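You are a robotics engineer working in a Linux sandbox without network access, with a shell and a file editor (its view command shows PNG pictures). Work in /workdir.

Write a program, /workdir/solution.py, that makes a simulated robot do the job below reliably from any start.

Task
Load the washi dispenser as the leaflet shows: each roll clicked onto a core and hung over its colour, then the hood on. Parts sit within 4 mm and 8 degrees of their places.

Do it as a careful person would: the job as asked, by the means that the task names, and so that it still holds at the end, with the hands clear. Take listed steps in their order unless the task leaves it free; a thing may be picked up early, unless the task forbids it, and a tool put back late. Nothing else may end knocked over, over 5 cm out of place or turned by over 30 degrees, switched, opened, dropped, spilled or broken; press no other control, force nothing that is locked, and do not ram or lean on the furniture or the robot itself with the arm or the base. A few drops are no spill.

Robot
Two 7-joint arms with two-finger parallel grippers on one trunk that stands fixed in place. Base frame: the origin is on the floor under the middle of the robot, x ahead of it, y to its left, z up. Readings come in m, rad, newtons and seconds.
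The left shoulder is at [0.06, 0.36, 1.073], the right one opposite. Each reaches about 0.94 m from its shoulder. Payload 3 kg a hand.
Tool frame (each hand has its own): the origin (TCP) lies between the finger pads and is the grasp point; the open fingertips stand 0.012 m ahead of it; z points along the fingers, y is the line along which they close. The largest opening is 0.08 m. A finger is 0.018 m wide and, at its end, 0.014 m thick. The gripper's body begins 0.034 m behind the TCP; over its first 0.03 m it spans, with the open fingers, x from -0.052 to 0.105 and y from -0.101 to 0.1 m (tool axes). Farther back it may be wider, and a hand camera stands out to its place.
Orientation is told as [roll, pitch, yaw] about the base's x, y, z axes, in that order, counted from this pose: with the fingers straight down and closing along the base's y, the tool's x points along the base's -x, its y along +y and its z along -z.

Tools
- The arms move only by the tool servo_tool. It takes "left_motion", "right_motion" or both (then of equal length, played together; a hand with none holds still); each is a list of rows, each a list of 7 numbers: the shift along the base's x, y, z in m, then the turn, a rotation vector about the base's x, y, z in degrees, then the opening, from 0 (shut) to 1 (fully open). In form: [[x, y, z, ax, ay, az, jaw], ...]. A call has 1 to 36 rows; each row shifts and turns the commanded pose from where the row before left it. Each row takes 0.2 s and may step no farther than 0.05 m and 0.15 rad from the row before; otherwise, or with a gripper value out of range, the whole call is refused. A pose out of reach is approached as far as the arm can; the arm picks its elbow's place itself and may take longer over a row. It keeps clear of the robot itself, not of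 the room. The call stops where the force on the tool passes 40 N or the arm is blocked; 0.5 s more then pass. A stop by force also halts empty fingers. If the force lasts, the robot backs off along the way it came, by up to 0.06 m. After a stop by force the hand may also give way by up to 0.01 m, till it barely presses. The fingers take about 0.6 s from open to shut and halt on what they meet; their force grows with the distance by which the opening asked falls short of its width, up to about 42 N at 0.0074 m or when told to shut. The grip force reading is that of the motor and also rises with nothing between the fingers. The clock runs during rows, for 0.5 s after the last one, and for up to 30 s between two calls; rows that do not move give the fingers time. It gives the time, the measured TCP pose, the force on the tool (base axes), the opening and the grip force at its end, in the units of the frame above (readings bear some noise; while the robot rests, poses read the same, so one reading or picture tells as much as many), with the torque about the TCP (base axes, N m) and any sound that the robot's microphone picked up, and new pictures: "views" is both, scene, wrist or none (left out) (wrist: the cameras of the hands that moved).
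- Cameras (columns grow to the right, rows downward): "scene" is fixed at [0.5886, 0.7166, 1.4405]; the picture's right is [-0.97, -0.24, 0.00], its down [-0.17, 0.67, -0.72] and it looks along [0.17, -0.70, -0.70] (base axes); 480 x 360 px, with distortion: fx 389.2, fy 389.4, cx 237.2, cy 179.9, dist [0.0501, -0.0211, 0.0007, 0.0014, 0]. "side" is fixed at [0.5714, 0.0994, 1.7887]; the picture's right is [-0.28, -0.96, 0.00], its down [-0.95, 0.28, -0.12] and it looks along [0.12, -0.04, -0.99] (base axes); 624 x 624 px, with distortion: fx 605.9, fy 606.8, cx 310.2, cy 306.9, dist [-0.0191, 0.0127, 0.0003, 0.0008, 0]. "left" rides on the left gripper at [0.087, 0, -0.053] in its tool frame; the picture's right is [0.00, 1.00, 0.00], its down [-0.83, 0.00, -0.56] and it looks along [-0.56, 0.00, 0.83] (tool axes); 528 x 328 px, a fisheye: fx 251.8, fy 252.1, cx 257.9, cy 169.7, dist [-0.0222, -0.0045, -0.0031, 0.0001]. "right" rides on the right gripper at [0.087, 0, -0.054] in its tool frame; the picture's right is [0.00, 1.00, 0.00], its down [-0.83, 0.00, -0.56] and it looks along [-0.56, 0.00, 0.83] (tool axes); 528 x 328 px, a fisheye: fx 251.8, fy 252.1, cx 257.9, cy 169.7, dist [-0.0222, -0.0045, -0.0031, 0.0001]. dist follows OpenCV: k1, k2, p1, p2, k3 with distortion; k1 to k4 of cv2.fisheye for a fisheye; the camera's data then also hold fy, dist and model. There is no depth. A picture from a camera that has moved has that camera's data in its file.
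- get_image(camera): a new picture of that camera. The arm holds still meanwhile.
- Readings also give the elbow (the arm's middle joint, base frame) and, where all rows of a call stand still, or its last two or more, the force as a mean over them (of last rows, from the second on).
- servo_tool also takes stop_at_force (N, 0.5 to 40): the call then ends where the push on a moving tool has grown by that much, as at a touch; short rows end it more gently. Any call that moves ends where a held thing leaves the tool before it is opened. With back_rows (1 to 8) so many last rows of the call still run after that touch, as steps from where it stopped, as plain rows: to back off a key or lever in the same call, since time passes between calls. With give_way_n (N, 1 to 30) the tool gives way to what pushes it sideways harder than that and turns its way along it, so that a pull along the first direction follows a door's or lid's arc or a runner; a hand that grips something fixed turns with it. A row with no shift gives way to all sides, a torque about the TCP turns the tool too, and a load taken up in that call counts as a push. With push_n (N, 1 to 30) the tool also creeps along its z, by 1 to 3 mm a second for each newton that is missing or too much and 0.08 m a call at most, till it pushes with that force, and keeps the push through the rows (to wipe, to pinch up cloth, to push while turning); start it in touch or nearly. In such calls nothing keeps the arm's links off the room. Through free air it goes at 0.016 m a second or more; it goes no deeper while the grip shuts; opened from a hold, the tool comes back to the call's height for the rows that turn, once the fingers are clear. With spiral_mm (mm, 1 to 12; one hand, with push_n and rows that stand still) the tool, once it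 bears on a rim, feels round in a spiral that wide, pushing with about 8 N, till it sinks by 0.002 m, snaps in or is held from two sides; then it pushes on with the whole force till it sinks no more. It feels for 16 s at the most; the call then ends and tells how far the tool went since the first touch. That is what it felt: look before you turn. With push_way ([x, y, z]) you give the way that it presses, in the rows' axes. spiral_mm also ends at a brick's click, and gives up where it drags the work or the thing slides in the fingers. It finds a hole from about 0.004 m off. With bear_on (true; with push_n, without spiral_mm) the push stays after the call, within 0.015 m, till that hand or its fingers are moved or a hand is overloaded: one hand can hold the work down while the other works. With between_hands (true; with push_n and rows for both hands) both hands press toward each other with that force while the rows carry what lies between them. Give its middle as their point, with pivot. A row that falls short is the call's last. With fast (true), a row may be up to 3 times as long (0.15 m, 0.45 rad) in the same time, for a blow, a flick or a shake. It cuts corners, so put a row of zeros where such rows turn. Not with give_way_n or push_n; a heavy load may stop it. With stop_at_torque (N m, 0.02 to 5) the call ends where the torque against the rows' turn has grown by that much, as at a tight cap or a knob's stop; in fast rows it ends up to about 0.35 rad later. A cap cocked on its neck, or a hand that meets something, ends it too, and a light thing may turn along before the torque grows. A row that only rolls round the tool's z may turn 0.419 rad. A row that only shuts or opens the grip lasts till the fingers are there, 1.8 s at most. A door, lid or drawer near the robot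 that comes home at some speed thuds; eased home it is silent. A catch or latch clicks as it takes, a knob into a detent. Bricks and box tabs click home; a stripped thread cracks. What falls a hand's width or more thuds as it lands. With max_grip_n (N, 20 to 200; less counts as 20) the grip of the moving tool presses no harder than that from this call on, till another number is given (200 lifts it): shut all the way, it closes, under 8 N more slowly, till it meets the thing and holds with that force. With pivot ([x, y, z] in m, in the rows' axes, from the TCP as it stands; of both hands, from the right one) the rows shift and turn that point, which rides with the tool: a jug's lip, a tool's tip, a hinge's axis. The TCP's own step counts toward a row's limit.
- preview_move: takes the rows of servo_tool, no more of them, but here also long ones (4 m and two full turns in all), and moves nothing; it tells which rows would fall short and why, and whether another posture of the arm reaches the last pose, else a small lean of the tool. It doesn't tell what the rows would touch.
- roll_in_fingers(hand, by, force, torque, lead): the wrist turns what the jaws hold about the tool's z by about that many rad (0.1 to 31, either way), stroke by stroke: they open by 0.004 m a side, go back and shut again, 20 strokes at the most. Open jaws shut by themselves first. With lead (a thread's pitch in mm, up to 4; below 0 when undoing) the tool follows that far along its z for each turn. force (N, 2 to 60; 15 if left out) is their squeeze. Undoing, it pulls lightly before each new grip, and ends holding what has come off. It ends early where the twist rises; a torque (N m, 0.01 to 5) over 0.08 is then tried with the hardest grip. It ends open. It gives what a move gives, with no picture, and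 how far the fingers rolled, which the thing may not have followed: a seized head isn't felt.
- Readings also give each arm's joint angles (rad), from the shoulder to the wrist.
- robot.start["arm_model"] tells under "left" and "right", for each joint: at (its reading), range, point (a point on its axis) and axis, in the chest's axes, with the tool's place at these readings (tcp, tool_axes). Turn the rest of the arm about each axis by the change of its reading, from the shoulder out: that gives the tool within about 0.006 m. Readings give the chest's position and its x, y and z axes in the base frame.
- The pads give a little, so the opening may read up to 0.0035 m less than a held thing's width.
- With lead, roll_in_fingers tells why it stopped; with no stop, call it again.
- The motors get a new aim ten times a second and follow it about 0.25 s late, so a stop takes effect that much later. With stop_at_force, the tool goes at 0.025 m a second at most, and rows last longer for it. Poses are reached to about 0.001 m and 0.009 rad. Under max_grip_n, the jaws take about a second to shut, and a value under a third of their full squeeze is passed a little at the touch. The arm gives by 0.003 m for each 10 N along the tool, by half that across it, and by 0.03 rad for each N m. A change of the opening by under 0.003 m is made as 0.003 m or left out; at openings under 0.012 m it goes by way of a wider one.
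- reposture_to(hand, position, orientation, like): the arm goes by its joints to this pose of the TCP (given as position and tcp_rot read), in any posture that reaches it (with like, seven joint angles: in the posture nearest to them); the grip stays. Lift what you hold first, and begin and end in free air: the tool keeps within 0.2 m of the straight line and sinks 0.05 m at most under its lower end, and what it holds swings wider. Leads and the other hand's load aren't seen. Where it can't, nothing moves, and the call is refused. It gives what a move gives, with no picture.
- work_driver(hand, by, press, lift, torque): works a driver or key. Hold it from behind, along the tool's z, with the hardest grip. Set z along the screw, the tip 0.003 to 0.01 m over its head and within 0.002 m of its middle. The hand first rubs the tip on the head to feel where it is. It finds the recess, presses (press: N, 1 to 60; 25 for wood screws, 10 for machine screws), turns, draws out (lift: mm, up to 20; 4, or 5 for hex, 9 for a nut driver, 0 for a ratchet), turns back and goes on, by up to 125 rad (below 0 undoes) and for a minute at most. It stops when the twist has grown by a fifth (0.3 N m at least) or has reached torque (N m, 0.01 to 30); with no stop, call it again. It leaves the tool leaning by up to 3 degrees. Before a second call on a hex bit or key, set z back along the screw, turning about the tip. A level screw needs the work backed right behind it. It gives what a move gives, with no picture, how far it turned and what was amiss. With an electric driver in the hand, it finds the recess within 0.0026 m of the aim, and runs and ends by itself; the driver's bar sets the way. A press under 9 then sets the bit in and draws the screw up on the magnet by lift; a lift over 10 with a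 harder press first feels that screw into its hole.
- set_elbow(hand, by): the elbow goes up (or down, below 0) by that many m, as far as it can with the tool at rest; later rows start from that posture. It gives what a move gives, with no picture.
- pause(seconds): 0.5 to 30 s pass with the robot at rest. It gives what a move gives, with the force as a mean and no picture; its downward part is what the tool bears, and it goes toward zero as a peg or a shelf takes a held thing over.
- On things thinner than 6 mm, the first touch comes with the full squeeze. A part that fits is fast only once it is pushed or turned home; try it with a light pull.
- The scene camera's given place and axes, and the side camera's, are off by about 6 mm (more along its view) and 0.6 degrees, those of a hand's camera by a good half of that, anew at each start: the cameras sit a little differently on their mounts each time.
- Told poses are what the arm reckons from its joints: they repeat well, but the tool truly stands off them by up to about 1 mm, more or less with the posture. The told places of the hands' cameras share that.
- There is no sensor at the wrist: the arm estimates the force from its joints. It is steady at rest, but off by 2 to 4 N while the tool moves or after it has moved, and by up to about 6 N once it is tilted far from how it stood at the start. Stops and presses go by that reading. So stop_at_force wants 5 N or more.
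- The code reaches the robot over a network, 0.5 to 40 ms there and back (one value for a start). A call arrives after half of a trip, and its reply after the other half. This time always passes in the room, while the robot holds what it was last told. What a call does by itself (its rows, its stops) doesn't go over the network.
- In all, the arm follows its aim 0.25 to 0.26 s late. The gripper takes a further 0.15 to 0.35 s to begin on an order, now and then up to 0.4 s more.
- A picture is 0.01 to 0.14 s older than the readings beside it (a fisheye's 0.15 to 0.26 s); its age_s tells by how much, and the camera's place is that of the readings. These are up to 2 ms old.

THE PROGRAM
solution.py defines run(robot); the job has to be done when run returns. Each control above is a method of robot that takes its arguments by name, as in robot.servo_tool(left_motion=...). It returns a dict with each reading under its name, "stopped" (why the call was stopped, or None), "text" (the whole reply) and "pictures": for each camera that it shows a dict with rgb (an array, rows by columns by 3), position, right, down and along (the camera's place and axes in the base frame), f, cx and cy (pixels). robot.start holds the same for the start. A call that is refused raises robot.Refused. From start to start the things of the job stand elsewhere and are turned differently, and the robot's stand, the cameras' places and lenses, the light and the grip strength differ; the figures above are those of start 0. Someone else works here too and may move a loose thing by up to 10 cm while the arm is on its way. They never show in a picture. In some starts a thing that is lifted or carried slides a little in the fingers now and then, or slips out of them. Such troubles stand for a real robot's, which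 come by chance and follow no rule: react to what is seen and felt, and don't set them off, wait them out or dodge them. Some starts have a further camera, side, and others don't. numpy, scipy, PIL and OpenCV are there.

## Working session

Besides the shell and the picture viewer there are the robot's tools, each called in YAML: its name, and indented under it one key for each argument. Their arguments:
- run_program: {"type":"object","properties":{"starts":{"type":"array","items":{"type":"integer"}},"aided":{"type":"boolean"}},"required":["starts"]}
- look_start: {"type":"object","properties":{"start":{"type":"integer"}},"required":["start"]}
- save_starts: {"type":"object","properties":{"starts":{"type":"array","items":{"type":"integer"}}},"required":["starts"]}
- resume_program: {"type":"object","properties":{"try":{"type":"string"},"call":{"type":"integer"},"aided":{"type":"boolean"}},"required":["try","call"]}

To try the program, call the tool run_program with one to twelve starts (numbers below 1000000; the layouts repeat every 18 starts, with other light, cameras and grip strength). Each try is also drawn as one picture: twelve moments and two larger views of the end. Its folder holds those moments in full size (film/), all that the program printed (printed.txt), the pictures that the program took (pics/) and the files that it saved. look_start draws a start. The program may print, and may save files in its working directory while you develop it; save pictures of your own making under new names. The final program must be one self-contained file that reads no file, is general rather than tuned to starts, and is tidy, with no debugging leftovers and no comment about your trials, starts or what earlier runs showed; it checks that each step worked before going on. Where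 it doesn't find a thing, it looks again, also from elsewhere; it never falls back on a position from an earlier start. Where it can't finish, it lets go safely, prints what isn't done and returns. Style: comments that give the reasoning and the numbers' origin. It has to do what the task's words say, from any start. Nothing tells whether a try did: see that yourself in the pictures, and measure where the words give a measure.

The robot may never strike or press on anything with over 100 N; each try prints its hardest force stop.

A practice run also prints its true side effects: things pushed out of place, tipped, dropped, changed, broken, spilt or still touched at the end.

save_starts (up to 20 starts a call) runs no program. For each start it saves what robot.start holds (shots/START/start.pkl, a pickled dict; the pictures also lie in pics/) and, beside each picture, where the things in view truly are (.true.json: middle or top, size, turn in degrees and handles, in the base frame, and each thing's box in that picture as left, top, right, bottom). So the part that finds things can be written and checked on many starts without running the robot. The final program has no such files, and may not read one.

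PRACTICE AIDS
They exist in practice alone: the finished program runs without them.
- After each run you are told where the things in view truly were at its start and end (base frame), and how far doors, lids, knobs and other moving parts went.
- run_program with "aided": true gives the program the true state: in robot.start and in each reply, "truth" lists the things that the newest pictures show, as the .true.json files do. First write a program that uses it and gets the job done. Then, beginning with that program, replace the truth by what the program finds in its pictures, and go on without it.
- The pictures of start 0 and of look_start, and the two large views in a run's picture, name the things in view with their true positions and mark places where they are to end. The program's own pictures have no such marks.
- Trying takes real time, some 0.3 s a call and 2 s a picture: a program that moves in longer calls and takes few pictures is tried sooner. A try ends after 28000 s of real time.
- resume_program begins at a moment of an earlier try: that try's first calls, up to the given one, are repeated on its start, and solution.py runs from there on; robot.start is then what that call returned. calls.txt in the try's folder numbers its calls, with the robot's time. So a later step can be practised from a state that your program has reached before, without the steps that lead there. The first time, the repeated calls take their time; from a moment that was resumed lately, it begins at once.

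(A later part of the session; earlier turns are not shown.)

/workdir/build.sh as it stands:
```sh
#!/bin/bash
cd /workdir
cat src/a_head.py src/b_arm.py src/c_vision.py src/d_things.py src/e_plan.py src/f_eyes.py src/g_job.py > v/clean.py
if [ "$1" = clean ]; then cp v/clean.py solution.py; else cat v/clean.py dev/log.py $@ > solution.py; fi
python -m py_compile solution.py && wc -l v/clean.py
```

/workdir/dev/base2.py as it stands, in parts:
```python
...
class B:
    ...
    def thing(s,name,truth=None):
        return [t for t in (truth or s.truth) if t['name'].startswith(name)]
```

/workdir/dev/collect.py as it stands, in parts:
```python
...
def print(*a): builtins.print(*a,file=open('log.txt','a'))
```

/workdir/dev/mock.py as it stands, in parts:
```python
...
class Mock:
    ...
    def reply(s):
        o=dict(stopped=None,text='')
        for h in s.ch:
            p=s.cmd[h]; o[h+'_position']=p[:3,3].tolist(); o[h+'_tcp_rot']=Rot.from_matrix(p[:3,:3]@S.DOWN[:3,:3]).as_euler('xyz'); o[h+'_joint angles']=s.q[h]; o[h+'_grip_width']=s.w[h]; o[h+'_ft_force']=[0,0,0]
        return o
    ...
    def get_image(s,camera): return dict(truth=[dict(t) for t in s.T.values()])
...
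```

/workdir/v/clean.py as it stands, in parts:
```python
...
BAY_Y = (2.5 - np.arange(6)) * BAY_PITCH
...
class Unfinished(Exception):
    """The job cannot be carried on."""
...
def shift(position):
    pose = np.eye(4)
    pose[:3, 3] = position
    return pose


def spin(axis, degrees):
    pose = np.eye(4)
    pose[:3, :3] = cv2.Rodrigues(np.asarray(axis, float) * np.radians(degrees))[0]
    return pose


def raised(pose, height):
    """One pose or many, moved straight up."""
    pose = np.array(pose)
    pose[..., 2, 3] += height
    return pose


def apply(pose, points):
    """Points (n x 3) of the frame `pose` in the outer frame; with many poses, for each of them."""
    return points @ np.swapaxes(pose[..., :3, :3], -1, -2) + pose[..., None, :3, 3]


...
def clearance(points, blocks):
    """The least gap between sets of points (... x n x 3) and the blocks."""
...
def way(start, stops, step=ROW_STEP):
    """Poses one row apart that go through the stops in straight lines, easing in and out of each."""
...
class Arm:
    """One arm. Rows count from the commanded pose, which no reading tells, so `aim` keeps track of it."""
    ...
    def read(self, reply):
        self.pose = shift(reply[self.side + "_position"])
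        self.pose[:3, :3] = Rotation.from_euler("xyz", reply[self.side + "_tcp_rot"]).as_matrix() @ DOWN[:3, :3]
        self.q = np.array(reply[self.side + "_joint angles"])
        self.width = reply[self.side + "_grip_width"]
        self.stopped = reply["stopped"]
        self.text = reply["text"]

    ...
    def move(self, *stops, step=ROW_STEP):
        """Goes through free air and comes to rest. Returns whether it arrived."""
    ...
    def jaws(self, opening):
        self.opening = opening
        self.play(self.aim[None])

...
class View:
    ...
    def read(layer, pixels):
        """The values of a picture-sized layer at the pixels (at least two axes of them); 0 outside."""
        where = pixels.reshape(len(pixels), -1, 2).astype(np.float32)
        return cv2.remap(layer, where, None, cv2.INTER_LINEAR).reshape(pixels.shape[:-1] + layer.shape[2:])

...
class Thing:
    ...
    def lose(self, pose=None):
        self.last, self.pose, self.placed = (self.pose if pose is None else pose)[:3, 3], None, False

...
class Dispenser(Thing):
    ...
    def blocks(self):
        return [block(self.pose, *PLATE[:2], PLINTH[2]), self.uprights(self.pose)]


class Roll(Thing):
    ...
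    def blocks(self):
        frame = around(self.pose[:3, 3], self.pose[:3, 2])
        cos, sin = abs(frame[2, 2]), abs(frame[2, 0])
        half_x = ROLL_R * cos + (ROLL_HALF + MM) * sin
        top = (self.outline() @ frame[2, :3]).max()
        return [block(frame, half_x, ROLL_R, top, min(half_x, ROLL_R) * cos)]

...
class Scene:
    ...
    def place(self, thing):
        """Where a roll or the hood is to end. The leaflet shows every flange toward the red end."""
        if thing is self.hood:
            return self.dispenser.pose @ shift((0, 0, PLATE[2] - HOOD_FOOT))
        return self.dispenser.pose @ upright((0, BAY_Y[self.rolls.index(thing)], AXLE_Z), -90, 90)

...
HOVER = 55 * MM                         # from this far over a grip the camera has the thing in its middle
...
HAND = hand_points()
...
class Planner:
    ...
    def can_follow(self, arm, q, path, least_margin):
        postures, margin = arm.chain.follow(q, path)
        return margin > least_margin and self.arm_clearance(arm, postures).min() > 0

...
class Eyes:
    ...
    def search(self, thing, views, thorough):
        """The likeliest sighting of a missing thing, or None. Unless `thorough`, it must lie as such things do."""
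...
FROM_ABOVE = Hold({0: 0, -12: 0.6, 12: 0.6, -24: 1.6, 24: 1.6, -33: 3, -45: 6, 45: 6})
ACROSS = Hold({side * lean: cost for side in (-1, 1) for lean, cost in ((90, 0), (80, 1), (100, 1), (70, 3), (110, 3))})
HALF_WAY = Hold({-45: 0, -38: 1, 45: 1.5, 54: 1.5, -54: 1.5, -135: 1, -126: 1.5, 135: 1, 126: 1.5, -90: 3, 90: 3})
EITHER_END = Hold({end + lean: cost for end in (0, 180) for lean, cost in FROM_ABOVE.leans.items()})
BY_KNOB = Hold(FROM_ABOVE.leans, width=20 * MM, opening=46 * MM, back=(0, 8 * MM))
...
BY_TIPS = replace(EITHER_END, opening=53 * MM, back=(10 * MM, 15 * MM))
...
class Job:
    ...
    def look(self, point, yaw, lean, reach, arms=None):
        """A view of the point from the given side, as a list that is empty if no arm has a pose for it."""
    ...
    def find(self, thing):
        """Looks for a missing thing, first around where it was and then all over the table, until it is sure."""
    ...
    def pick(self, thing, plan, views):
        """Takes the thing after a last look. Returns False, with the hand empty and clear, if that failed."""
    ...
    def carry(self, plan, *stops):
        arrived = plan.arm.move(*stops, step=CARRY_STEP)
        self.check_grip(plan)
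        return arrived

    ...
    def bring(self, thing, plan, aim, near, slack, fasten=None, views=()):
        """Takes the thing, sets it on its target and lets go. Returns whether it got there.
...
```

resume_program:
  try: "047_start6007"
  call: 311
  aided: true

```text
start 6007: the program ran to its end; ended at 589 s after 6 calls; force stops 0; side effects: washi core2 on the floor; washi roll4 on the floor; picture: runs/048_start6007/film.png
truly, at the start (base frame, m): tape core middle [0.49, 0.14, 0.79], turned 90.0 degrees; tape core middle [0.49, 0.218, 0.79], turned 90.0 degrees; tape core middle [0.49, 0.296, 0.79], turned 90.0 degrees; tape core middle [0.58, 0.14, 0.79], turned 90.0 degrees; tape core middle [0.58, 0.218, 0.79], turned 90.0 degrees; tape core middle [0.58, 0.296, 0.79], turned 90.0 degrees; dust hood middle [0.734, -0.112, 0.784], turned 89.0 degrees; red washi roll middle [0.505, -0.299, 0.756], turned 141.0 degrees; orange washi roll middle [0.453, 0.058, 0.756], turned 56.0 degrees; yellow washi roll middle [0.399, -0.195, 0.756], turned -151.0 degrees; green washi roll middle [0.58, -0.346, 0.756], turned 90.0 degrees; blue washi roll middle [0.401, -0.379, 0.756], turned 123.0 degrees; purple washi roll middle [0.616, -0.444, 0.747], turned -38.0 degrees; washi dispenser middle [0.54, -0.025, 0.772], turned -90.0 degrees; loading board middle [0.54, -0.025, 0.76], turned -90.0 degrees
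truly, at the end (base frame, m): tape core middle [0.54, 0.052, 0.786], turned 0.0 degrees; tape core middle [0.54, -0.009, 0.786], turned 0.0 degrees; tape core middle [0.298, -0.041, 0.014], turned -139.0 degrees; tape core middle [0.54, 0.021, 0.786], turned -180.0 degrees; tape core middle [0.54, -0.041, 0.786], turned 0.0 degrees; tape core middle [0.58, 0.296, 0.79], turned 90.0 degrees; dust hood middle [0.734, -0.112, 0.784], turned 89.0 degrees; red washi roll middle [0.54, 0.052, 0.786], turned 0.0 degrees; orange washi roll middle [0.54, 0.021, 0.786], turned -180.0 degrees; yellow washi roll middle [0.54, -0.009, 0.786], turned 180.0 degrees; green washi roll middle [0.54, -0.041, 0.786], turned 0.0 degrees; blue washi roll middle [0.298, -0.041, 0.014], turned -43.0 degrees; purple washi roll middle [0.616, -0.444, 0.747], turned -38.0 degrees; washi dispenser middle [0.54, -0.025, 0.772], turned -90.0 degrees; loading board middle [0.54, -0.025, 0.76], turned -90.0 degrees; dispenser leaflet middle [0.929, 0.001, 0.873], turned -82.0 degrees
time: 585.9
left_position: [0.5388, -0.0717, 0.8378]
left_tcp_rot: [0.005, -0.002, -1.569]
left_ft_force: [-1.3, 1.4, 0.0]
left_ft_torque: [-0.27, -0.18, -0.01]
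left_grip_width: 0.0223
left_gripper_force: 0.1
left_joint angles: [0.494, 0.62, 0.255, 1.843, -0.232, 0.703, -0.688]
left_elbow: [0.269, 0.2241, 1.2841]
right_position: [0.2997, -0.3597, 1.2996]
right_tcp_rot: [0.0, 0.0, 0.002]
right_ft_force: [-1.8, 0.2, 0.1]
right_ft_torque: [0.05, -0.03, -0.11]
right_grip_width: 0.0642
right_gripper_force: 0.0
right_joint angles: [0.024, -0.913, -0.01, 2.234, -0.009, 1.82, 0.014]
right_elbow: [-0.1388, -0.3658, 1.3321]
left joints allow a turn about the tool's z of: [3.316, -3.491]
chest position: [-0.0001, 0.0002, 1.073]
chest axes: [[1.0, 0.0, 0.0001], [0.0, 1.0, -0.0001], [-0.0001, 0.0001, 1.0]]
stopped in row 10 (left hand): the held thing left the tool; the commanded pose is now the measured one
{'name': 'blue washi roll', 'centre': [0.35, -0.072, 0.762], 'size': [0.044, 0.044, 0.015], 'yaw': 175.0, 'tilt': 88, 'foot_top_z': [0.732, 0.792]}
 [{'name': 'blue washi roll', 'centre': [0.346, -0.073, 0.762], 'size': [0.044, 0.044, 0.015], 'yaw': 176.0, 'tilt': 91, 'foot_top_z': [0.735, 0.789]}]
 [{'name': 'blue washi roll', 'centre': [0.304, -0.076, 0.018], 'size': [0.044, 0.044, 0.015], 'yaw': -45.0, 'tilt': 33, 'foot_top_z': [-0.002, 0.038]}]
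 [{'name': 'blue washi roll', 'centre': [0.295, -0.039, 0.014], 'size': [0.044, 0.044, 0.015], 'yaw': -44.0, 'tilt': 19, 'foot_top_z': [-0.003, 0.031]}]
```

```bash
cd /workdir && cp v/final_candidate3.py solution.py; ls -t runs | head -2; cat runs/$(ls -t runs | head -1)/printed.txt
```

```text
048_start6007
047_start6008
time: 585.9
left_position: [0.5388, -0.0717, 0.8378]
left_tcp_rot: [0.005, -0.002, -1.569]
left_ft_force: [-1.3, 1.4, 0.0]
left_ft_torque: [-0.27, -0.18, -0.01]
left_grip_width: 0.0223
left_gripper_force: 0.1
left_joint angles: [0.494, 0.62, 0.255, 1.843, -0.232, 0.703, -0.688]
left_elbow: [0.269, 0.2241, 1.2841]
right_position: [0.2997, -0.3597, 1.2996]
right_tcp_rot: [0.0, 0.0, 0.002]
right_ft_force: [-1.8, 0.2, 0.1]
right_ft_torque: [0.05, -0.03, -0.11]
right_grip_width: 0.0642
right_gripper_force: 0.0
right_joint angles: [0.024, -0.913, -0.01, 2.234, -0.009, 1.82, 0.014]
right_elbow: [-0.1388, -0.3658, 1.3321]
left joints allow a turn about the tool's z of: [3.316, -3.491]
chest position: [-0.0001, 0.0002, 1.073]
chest axes: [[1.0, 0.0, 0.0001], [0.0, 1.0, -0.0001], [-0.0001, 0.0001, 1.0]]
stopped in row 10 (left hand): the held thing left the tool; the commanded pose is now the measured one
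{'name': 'blue washi roll', 'centre': [0.35, -0.072, 0.762], 'size': [0.044, 0.044, 0.015], 'yaw': 175.0, 'tilt': 88, 'foot_top_z': [0.732, 0.792]}
 [{'name': 'blue washi roll', 'centre': [0.346, -0.073, 0.762], 'size': [0.044, 0.044, 0.015], 'yaw': 176.0, 'tilt': 91, 'foot_top_z': [0.735, 0.789]}]
 [{'name': 'blue washi roll', 'centre': [0.304, -0.076, 0.018], 'size': [0.044, 0.044, 0.015], 'yaw': -45.0, 'tilt': 33, 'foot_top_z': [-0.002, 0.038]}]
 [{'name': 'blue washi roll', 'centre': [0.295, -0.039, 0.014], 'size': [0.044, 0.044, 0.015], 'yaw': -44.0, 'tilt': 19, 'foot_top_z': [-0.003, 0.031]}]
```

```bash
cd /workdir && python - <<'EOF'
import glob,re
tot=0
for f in sorted(glob.glob('runs/*/log.txt')):
    L=open(f).read().split('\n')
    if any('STRESS' in l for l in L): continue
    if any(l.startswith('DONE') or 'ENDED' in l for l in L): tot+=1
    plan=''
    for i,l in enumerate(L):
        if l.startswith('PLAN') and 'none' not in l: plan=l
        if 'left the tool' in l:
            after=[x for x in L[i:i+40] if 'search' in x and 'ag' in x]
            m=re.search(r'(FROM_ABOVE|ACROSS|HALF_WAY|EITHER_END|BY_KNOB|BY_TIPS|FACES)',plan)
            print(f[5:-8],m and m.group(1),plan.split()[2][:14] if plan else '',re.findall(r'\((0\.\d+ -?0\.\d+)',plan),'|',re.search(r'play \w+ \d+',l).group(0),re.search(r'row \d+',l).group(0),re.search(r'aim \[.*?\]',l).group(0),re.search(r'err \[.*?\]',l).group(0),'->',after[-1][-40:] if after else '')
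print(tot)
EOF
cat dev/stress.py
```

```text
014_start0 None shift_aside<ad ['0.674 -0.351', '0.659 -0.146'] | play right 16 row 10 aim [ 0.6594 -0.1459  0.8114] err [  5.1 -71.4   0.2] ->  0.7] tilt 0 ([0.668, -0.273, 0.756], 0)
014_start0 None advance ['0.680 -0.106', '0.689 0.319'] | play left 29 row 10 aim [0.6886 0.3188 0.8443] err [  -8.3 -375.9    0.6] -> -0.4] tilt 0 ([0.682, -0.088, 0.756], 0)
014_start0 None advance ['0.680 -0.106', '0.779 0.319'] | play left 29 row 11 aim [0.7788 0.3187 0.8444] err [ -83.8 -356.4   -0.5] -> -0.2] tilt 0 ([0.689, -0.074, 0.756], 0)
014_start4 None shift_aside<ad ['0.827 -0.366', '0.658 -0.146'] | play right 19 row 18 aim [ 0.6584 -0.1457  0.8109] err [-0.2  0.4 -0.2] -> 7] tilt 180 ([0.721, 0.347, 0.756], 180)
014_start4 None advance ['0.663 -0.152', '0.780 0.397'] | play left 36 row 30 aim [0.7795 0.3969 0.845 ] err [ -8.6 -38.4  -0.2] -> 7] tilt 180 ([0.721, 0.347, 0.756], 180)
014_start4 None advance ['0.679 -0.106', '0.722 0.346'] | play left 5 row 5 aim [ 0.679  -0.1055  0.788 ] err [ 0.3 -0.   0.4] ->   1. ] tilt 0 ([0.68, -0.106, 0.756], 0)
014_start4 None advance ['0.679 -0.107', '0.721 0.343'] | play left 30 row 6 aim [0.7211 0.3435 0.8456] err [ -41.4 -450.3    0.1] ->  0.9] tilt 0 ([0.681, -0.105, 0.756], 0)
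014_start4 None advance ['0.683 -0.101', '0.702 0.346'] | play left 30 row 25 aim [0.7022 0.346  0.8444] err [ -2.  -26.2  -0.6] ->   0.4] tilt 0 ([0.699, 0.283, 0.756], 0)
014_start4 None advance ['0.617 0.049', '0.624 0.088'] | play left 5 row 4 aim [0.6176 0.05   0.7892] err [0.3 0.3 0.2] -> 
017_start10 None stand<advance ['0.677 0.239', '0.739 -0.008'] | play right 31 row 28 aim [ 0.7393 -0.0077  0.8211] err [-0.8  1.4  9.9] -> 1.5] tilt 90 ([0.791, 0.001, 0.771], 90)
017_start10 None stand<advance ['0.679 0.322', '0.519 0.273'] | play left 22 row 20 aim [0.519  0.2725 0.8213] err [0.7 0.4 8.9] ->  ] tilt 161 ([0.549, 0.231, 0.763], 161)
017_start12 None advance ['0.461 -0.159', '0.540 0.347'] | play left 33 row 19 aim [0.5397 0.3465 0.8441] err [ -37.7 -249.6   -0.2] ->   0.2] tilt 0 ([0.494, 0.045, 0.756], 0)
017_start17 None shift_aside<ad ['0.705 -0.351', '0.609 -0.206'] | play right 14 row 14 aim [ 0.6086 -0.206   0.8119] err [-0.3  1.  -0.4] ->  1.3] tilt 0 ([0.611, -0.208, 0.756], 0)
017_start17 None shift_aside<ad ['0.730 -0.246', '0.649 -0.166'] | play right 11 row 9 aim [ 0.6488 -0.1661  0.8116] err [ 0.8 -0.9  0.3] ->  1.1] tilt 0 ([0.672, -0.189, 0.756], 0)
017_start4 None stand<advance ['0.779 0.241', '0.639 -0.008'] | play left 25 row 6 aim [ 0.639  -0.0078  0.8211] err [133.2 238.5  19.5] -> 0.  -2.8] tilt 0 ([0.78, 0.24, 0.79], 0)
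017_start4 None stand<advance ['0.689 0.317', '0.639 -0.008'] | play left 36 row 5 aim [ 0.639  -0.0078  0.8211] err [ 48.7 322.4  20.3] -> .1] tilt 0 !!! ([0.689, 0.318, 0.79], 0)
017_start4 None advance ['0.659 -0.145', '0.780 0.319'] | play left 31 row 11 aim [0.7796 0.3187 0.8449] err [-101.4 -395.    -0.1] ->  0.7] tilt 0 ([0.669, -0.113, 0.756], 0)
017_start7 None advance ['0.815 -0.053', '0.639 0.217'] | play right 24 row 6 aim [0.6393 0.217  0.8472] err [ 171.7 -267.2    0. ] ->  1.8] tilt 0 ([0.814, -0.052, 0.756], 0)
017_start7 None hang<advance ['0.590 -0.107', '0.690 -0.010'] | play left 13 row 5 aim [ 0.6899 -0.0102  0.8379] err [-96.3 -92.1   0.3] -> .3] tilt 90 ([0.625, -0.107, 0.771], 90)
026_start77777 ACROSS toward_bay<adv ['0.588 -0.006', '0.690 0.060'] | play left 13 row 11 aim [0.6898 0.0601 0.8373] err [-3.2 -2.   0. ] -> 0.1] tilt 19 ([0.641, 0.066, 0.763], 19)
035_start2022 ACROSS toward_bay<adv ['0.538 -0.106', '0.639 -0.103'] | play right 15 row 6 aim [ 0.6389 -0.1027  0.8373] err [-96.5  -1.4  -0.1] -> ] tilt 135 ([0.486, -0.123, 0.761], 135)
036_start2022 BY_KNOB cover ['0.754 0.265', '0.638 -0.026'] | play left 22 row 4 aim [ 0.6385 -0.0258  0.8949] err [115.1 290.6  -1.9] -> t 0 dyaw -0.0 ([0.755, 0.262, 0.788], 0)
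039_start2022 FROM_ABOVE toward_core<ad ['0.538 0.074', '0.678 0.295'] | play left 20 row 6 aim [0.6784 0.2952 0.8435] err [-133.7 -210.2   -0.2] ->   0.4] tilt 0 ([0.539, 0.074, 0.756], 0)
043_start3008 FACES shift_aside<ad ['0.617 0.050', '0.538 0.024'] | play right 4 row 3 aim [0.5385 0.023  0.8074] err [-0.2 -0.9 -0.9] ->   0.6] tilt 0 ([0.571, 0.001, 0.756], 0)
046_start5004 FROM_ABOVE toward_core<ad ['0.640 -0.013', '0.689 0.396'] | play left 28 row 22 aim [0.6885 0.3961 0.8441] err [ -7.1 -56.8  -0.5] -> 0.6] tilt 90 ([0.664, 0.278, 0.771], 90)
32


# ---- development only: lets things fall on purpose, to practise the recovery
def _stress(p_roll=0.12,p_hood=0.8):
    orig=Job.carry; S={}
    def carry(self,plan,*stops):
        thing=S['thing']; arm=plan.arm
        rng=S.setdefault('rng',np.random.default_rng(int(abs(self.scene.board[:3,3].sum())*1e7)+SEED))
        hood=thing.name=='hood'
        if len(stops)>=3 and distance(stops[0],arm.aim)<0.14 and np.hypot(*(arm.aim-plan.take)[:2,3])<0.005 and rng.random()<(p_hood if hood else p_roll) and S.get(thing.name,0)<(1 if hood else 3):
            S[thing.name]=S.get(thing.name,0)+1
            poses=way(arm.aim,stops,CARRY_STEP); poses=np.concatenate([poses]+[poses[-1:]]*5)
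            k=int(rng.integers(2,len(poses)-4)); first=max(0,k-30)
            if first: arm.play(poses[:first])
            part=poses[first:k+4]; before=np.concatenate([arm.aim[None],part[:-1]])
            jaw=np.where(np.arange(first,k+4)<k,0,plan.hold.opening/FULL_OPENING)
            rows=np.column_stack([part[:,:3,3]-before[:,:3,3],np.degrees(rotation_between(before,part)),jaw])
            arm.read(arm.robot.servo_tool(**{arm.side+'_motion':rows.tolist()})); arm.aim=arm.pose; arm.opening=plan.hold.opening
            print('   !!! STRESS drop',thing.name,getattr(thing,'cored',''),'row',k,'of',len(poses)-5,poses[k+1][:3,3].round(3),file=open('log.txt','a'))
            raise Dropped
        return orig(self,plan,*stops)
    Job.carry=carry; pick=Job.pick
    def pick1(self,thing,*a): S['thing']=thing; return pick(self,thing,*a)
    Job.pick=pick1
SEED=2
_stress()
```

```bash
cd /workdir && cat > dev/stress_way.py <<'EOF'

# ---- development only: lets cored rolls fall near their bay on purpose, to compare ways across
def _stress(limit=900):
    S=dict(t=0,n=0); bring=Job.bring; look=Job.look; find=Job.find
    def log(*a): print(*a,file=open('log.txt','a'))
    def bring1(self,thing,plan,*a,**k):
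        if 'roll' not in thing.name or plan.hold is not ACROSS: return bring(self,thing,plan,*a,**k)
        if S.get('open'): log('   OUTCOME recovered'); S['open']=False
        if S['t']>limit: raise Unfinished('stress over')
        if S.get(thing.name,0)>=4: return bring(self,thing,plan,*a,**k)
        rng=S.setdefault('rng',np.random.default_rng(int(abs(self.scene.board[:3,3].sum())*1e7)+SEED))
        arm=plan.arm; D=self.scene.dispenser.pose; by=BAY_Y[self.scene.rolls.index(thing)]
        for _ in range(20):
            v=rng.choice(['V0','V1a','V1b','V2'],p=[.25,.2,.3,.25])
            x=rng.uniform(-.065,0) if v in('V0','V1a') else 0.0
            dy=rng.uniform(-.125,by)-by if v=='V2' else 0.0
            cant={'V1a':30,'V1b':rng.uniform(0,30)}.get(v,0)
            T=shift(D[:3,:3]@(x,dy,0))@raised(plan.put,thing.hover)@spin(Y,cant)
            stops=[plan.stops()[0],raised(T,max(0,plan.height-T[2,3])),T]
            if self.planner.can_follow(arm,plan.q,way(plan.take,stops,step=0.08),0.04) and clearance(apply(T,HAND),self.scene.blocks(thing))>0.008: break
            log('   infeasible',v)
        else: return bring(self,thing,plan,*a,**k)
        if not self.pick(thing,plan,()): return False
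        S[thing.name]=S.get(thing.name,0)+1
        try: self.carry(plan,*stops)
        except Dropped: v='natural'
        arm.jaws(plan.hold.opening); arm.move(raised(arm.aim,HOVER))
        r=arm.robot.get_image(camera='scene'); S['t']=r.get('time',S['t'])
        tr=[t for t in r.get('truth') or [] if t['name']==thing.material+' washi roll']
        if not tr:
            r=arm.robot.get_image(camera=arm.side); tr=[t for t in r.get('truth') or [] if t['name']==thing.material+' washi roll']
        L=(apply(np.linalg.inv(D),np.array([tr[0]['centre']]))[0]*1000).round() if tr else None
        log('   STRESS',v,thing.material,'x %.0f y %.0f cant %.0f ->'%(x*1000,(by+dy)*1000,cant),L,tr and tr[0]['tilt'])
        if L is not None and L[2]<-50:
            log('   OUTCOME floor'); thing.pose=self.scene.place(thing); thing.placed=True
        else:
            S['open']=True; thing.lose(T)
        return False
    def find1(self,thing):
        S['looks']=0; S['finding']=True
        try: find(self,thing)
        finally: S['finding']=False
    def look1(self,*a,**k):
        if S.get('finding'):
            S['looks']+=1
            if S['looks']>16: log('   OUTCOME notfound'); raise Unfinished('not found soon')
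        return look(self,*a,**k)
    ch=Job.check_hung
    def check_hung(self,rolls,views):
        ch(self,rolls,views)
        if S.get('open') and all(r.placed for r in rolls): log('   OUTCOME hung'); S['open']=False
    def cover(self): raise Unfinished('stress over')
    rd=Arm.read
    def read(self,reply): rd(self,reply); S['t']=reply.get('time',S['t'])
    adv=Job.advance
    def advance(self,roll):
        if S['t']>limit+150: log('   OUTCOME timeout'); raise Unfinished('stress over')
        r=adv(self,roll)
        if not r: log('   OUTCOME nogrip'); raise Unfinished('no grip')
        return r
    Job.bring=bring1; Job.find=find1; Job.look=look1; Job.check_hung=check_hung; Job.cover=cover; Arm.read=read; Job.advance=advance
SEED=1
_stress()
EOF
./build.sh dev/stress_way.py; sed -n 1,60p dev/mock.py | cut -c1-200
```

```text
1771 v/clean.py
import sys,pickle,json,numpy as np,time,io,contextlib
src=''.join(open(f).read() for f in ('src/a_head.py','src/b_arm.py','src/c_things.py','src/d_plan.py','dev/eyes_true.py','src/g_job.py','dev/log.py'))
open('v/mocksol.py','w').write(src); sys.path.insert(0,'v')
import mocksol as S
from scipy.spatial.transform import Rotation as Rot
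class Mock:
    class Refused(Exception): pass
    def __init__(s,n):
        s.start=pickle.load(open(f'shots/{n}/start.pkl','rb')); T={}
        for c in('scene','side','left','right'):
            for t in json.load(open(f'shots/{n}/pics/000_{c}.true.json'))['things']: T[t['name']+(str(t['centre']) if t['name']=='tape core' else '')]=t
        b=T['loading board']['centre']; T={k:v for k,v in T.items() if 'core' not in k}
        for dx in(-.05,.04):
            for dy in(.165,.243,.321): T[f'c{dx}{dy}']=dict(name='tape core',centre=[b[0]+dx,b[1]+dy,0.79],yaw=90,tilt=0)
        s.T=T; s.start['truth']=list(T.values()); s.ch={h:S.Chain(s.start,h) for h in('left','right')}
        s.q={h:np.array(s.start[h+'_joint angles']) for h in s.ch}; s.cmd={h:s.ch[h].forward(s.q[h][None])[0][0] for h in s.ch}; s.w={h:.08 for h in s.ch}; s.held=None
        s.start.update(s.reply()); s.rows=0; s.calls=0
    def reply(s):
        o=dict(stopped=None,text='')
        for h in s.ch:
            p=s.cmd[h]; o[h+'_position']=p[:3,3].tolist(); o[h+'_tcp_rot']=Rot.from_matrix(p[:3,:3]@S.DOWN[:3,:3]).as_euler('xyz'); o[h+'_joint angles']=s.q[h]; o[h+'_grip_width']=s.w[h]; o[h+'_ft_for
        return o
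    def servo_tool(s,left_motion=None,right_motion=None,**k):
        h='left' if left_motion else 'right'; rows=np.array(left_motion or right_motion); path=[]; s.rows+=len(rows); s.calls+=1
        assert len(rows)<=36 and np.linalg.norm(rows[:,:3],axis=1).max()<=0.05 and np.linalg.norm(rows[:,3:6],axis=1).max()<=8.59
        for r in rows:
            p=s.cmd[h].copy(); p[:3,3]+=r[:3]; p[:3,:3]=Rot.from_rotvec(np.radians(r[3:6])).as_matrix()@p[:3,:3]; s.cmd[h]=p; path.append(p)
        Q,m=s.ch[h].follow(s.q[h],np.array(path)); s.q[h]=Q[-1]
        if m<0.02: print('!!! margin',h,m,Q[-1].round(2))
        if rows[-1,6]==0 and s.held is None:
            t=min((t for t in s.T.values() if 'roll' in t['name'] or 'hood' in t['name']),key=lambda t:np.linalg.norm(np.subtract(t['centre'],s.cmd[h][:3,3])[:2]))
            s.held=(t,np.linalg.inv(s.cmd[h])@S.shift(t['centre'])@S.spin(S.Z,t['yaw']),h); s.w[h]=0.042 if 'roll' in t['name'] else 0.019
        if rows[-1,6]>0:
            s.w[h]=rows[-1,6]*.08
            if s.held and s.held[2]==h: s.held=None
        if s.held:
            p=s.cmd[s.held[2]]@s.held[1]; s.held[0]['centre']=p[:3,3].round(4).tolist()
            if 'hood' in s.held[0]['name']: s.held[0]['yaw']=np.degrees(np.arctan2(p[1,0],p[0,0])); s.held[0]['tilt']=0
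        return s.reply()
    def reposture_to(s,hand,position,orientation,like):
        p=S.shift(position); p[:3,:3]=Rot.from_euler('xyz',orientation).as_matrix()@S.DOWN[:3,:3]; s.calls+=1
        Q,m=s.ch[hand].follow(np.array(like),np.array([p,p,p]))
        if m<0.02: print('!!! reposture margin',m)
        path=s.q[hand]+np.linspace(0,1,20)[:,None]*(Q[-1]-s.q[hand]); T=s.ch[hand].forward(path)[0]
        sc=s.job.scene; g=S.clearance(S.apply(T,np.vstack([S.HAND,S.finger_points(.08)])),sc.room()+sc.blocks()).min()
        if g<0.015: print('!!! reposture gap',hand,round(g,3))
        s.q[hand]=Q[-1]; s.cmd[hand]=p
        return s.reply()
    def get_image(s,camera): return dict(truth=[dict(t) for t in s.T.values()])
if __name__=='__main__':
    verbose='-v' in sys.argv
    for n in [int(a) for a in sys.argv[1:] if a!='-v']:
        r=Mock(n); t=time.time(); buf=io.StringIO()
        with contextlib.redirect_stdout(buf):
            job=S.Job(r); r.job=job
            try: job.do()
            except S.Unfinished as e: print('!!! NOT DONE',e)
        L=buf.getvalue().split('\n')
        print('== start',n,'%.0fs'%(time.time()-t),'calls',r.calls,'rows',r.rows,'views',job.eyes.n,'repostures',sum('reposture' in l for l in L))
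        for l in L:
```

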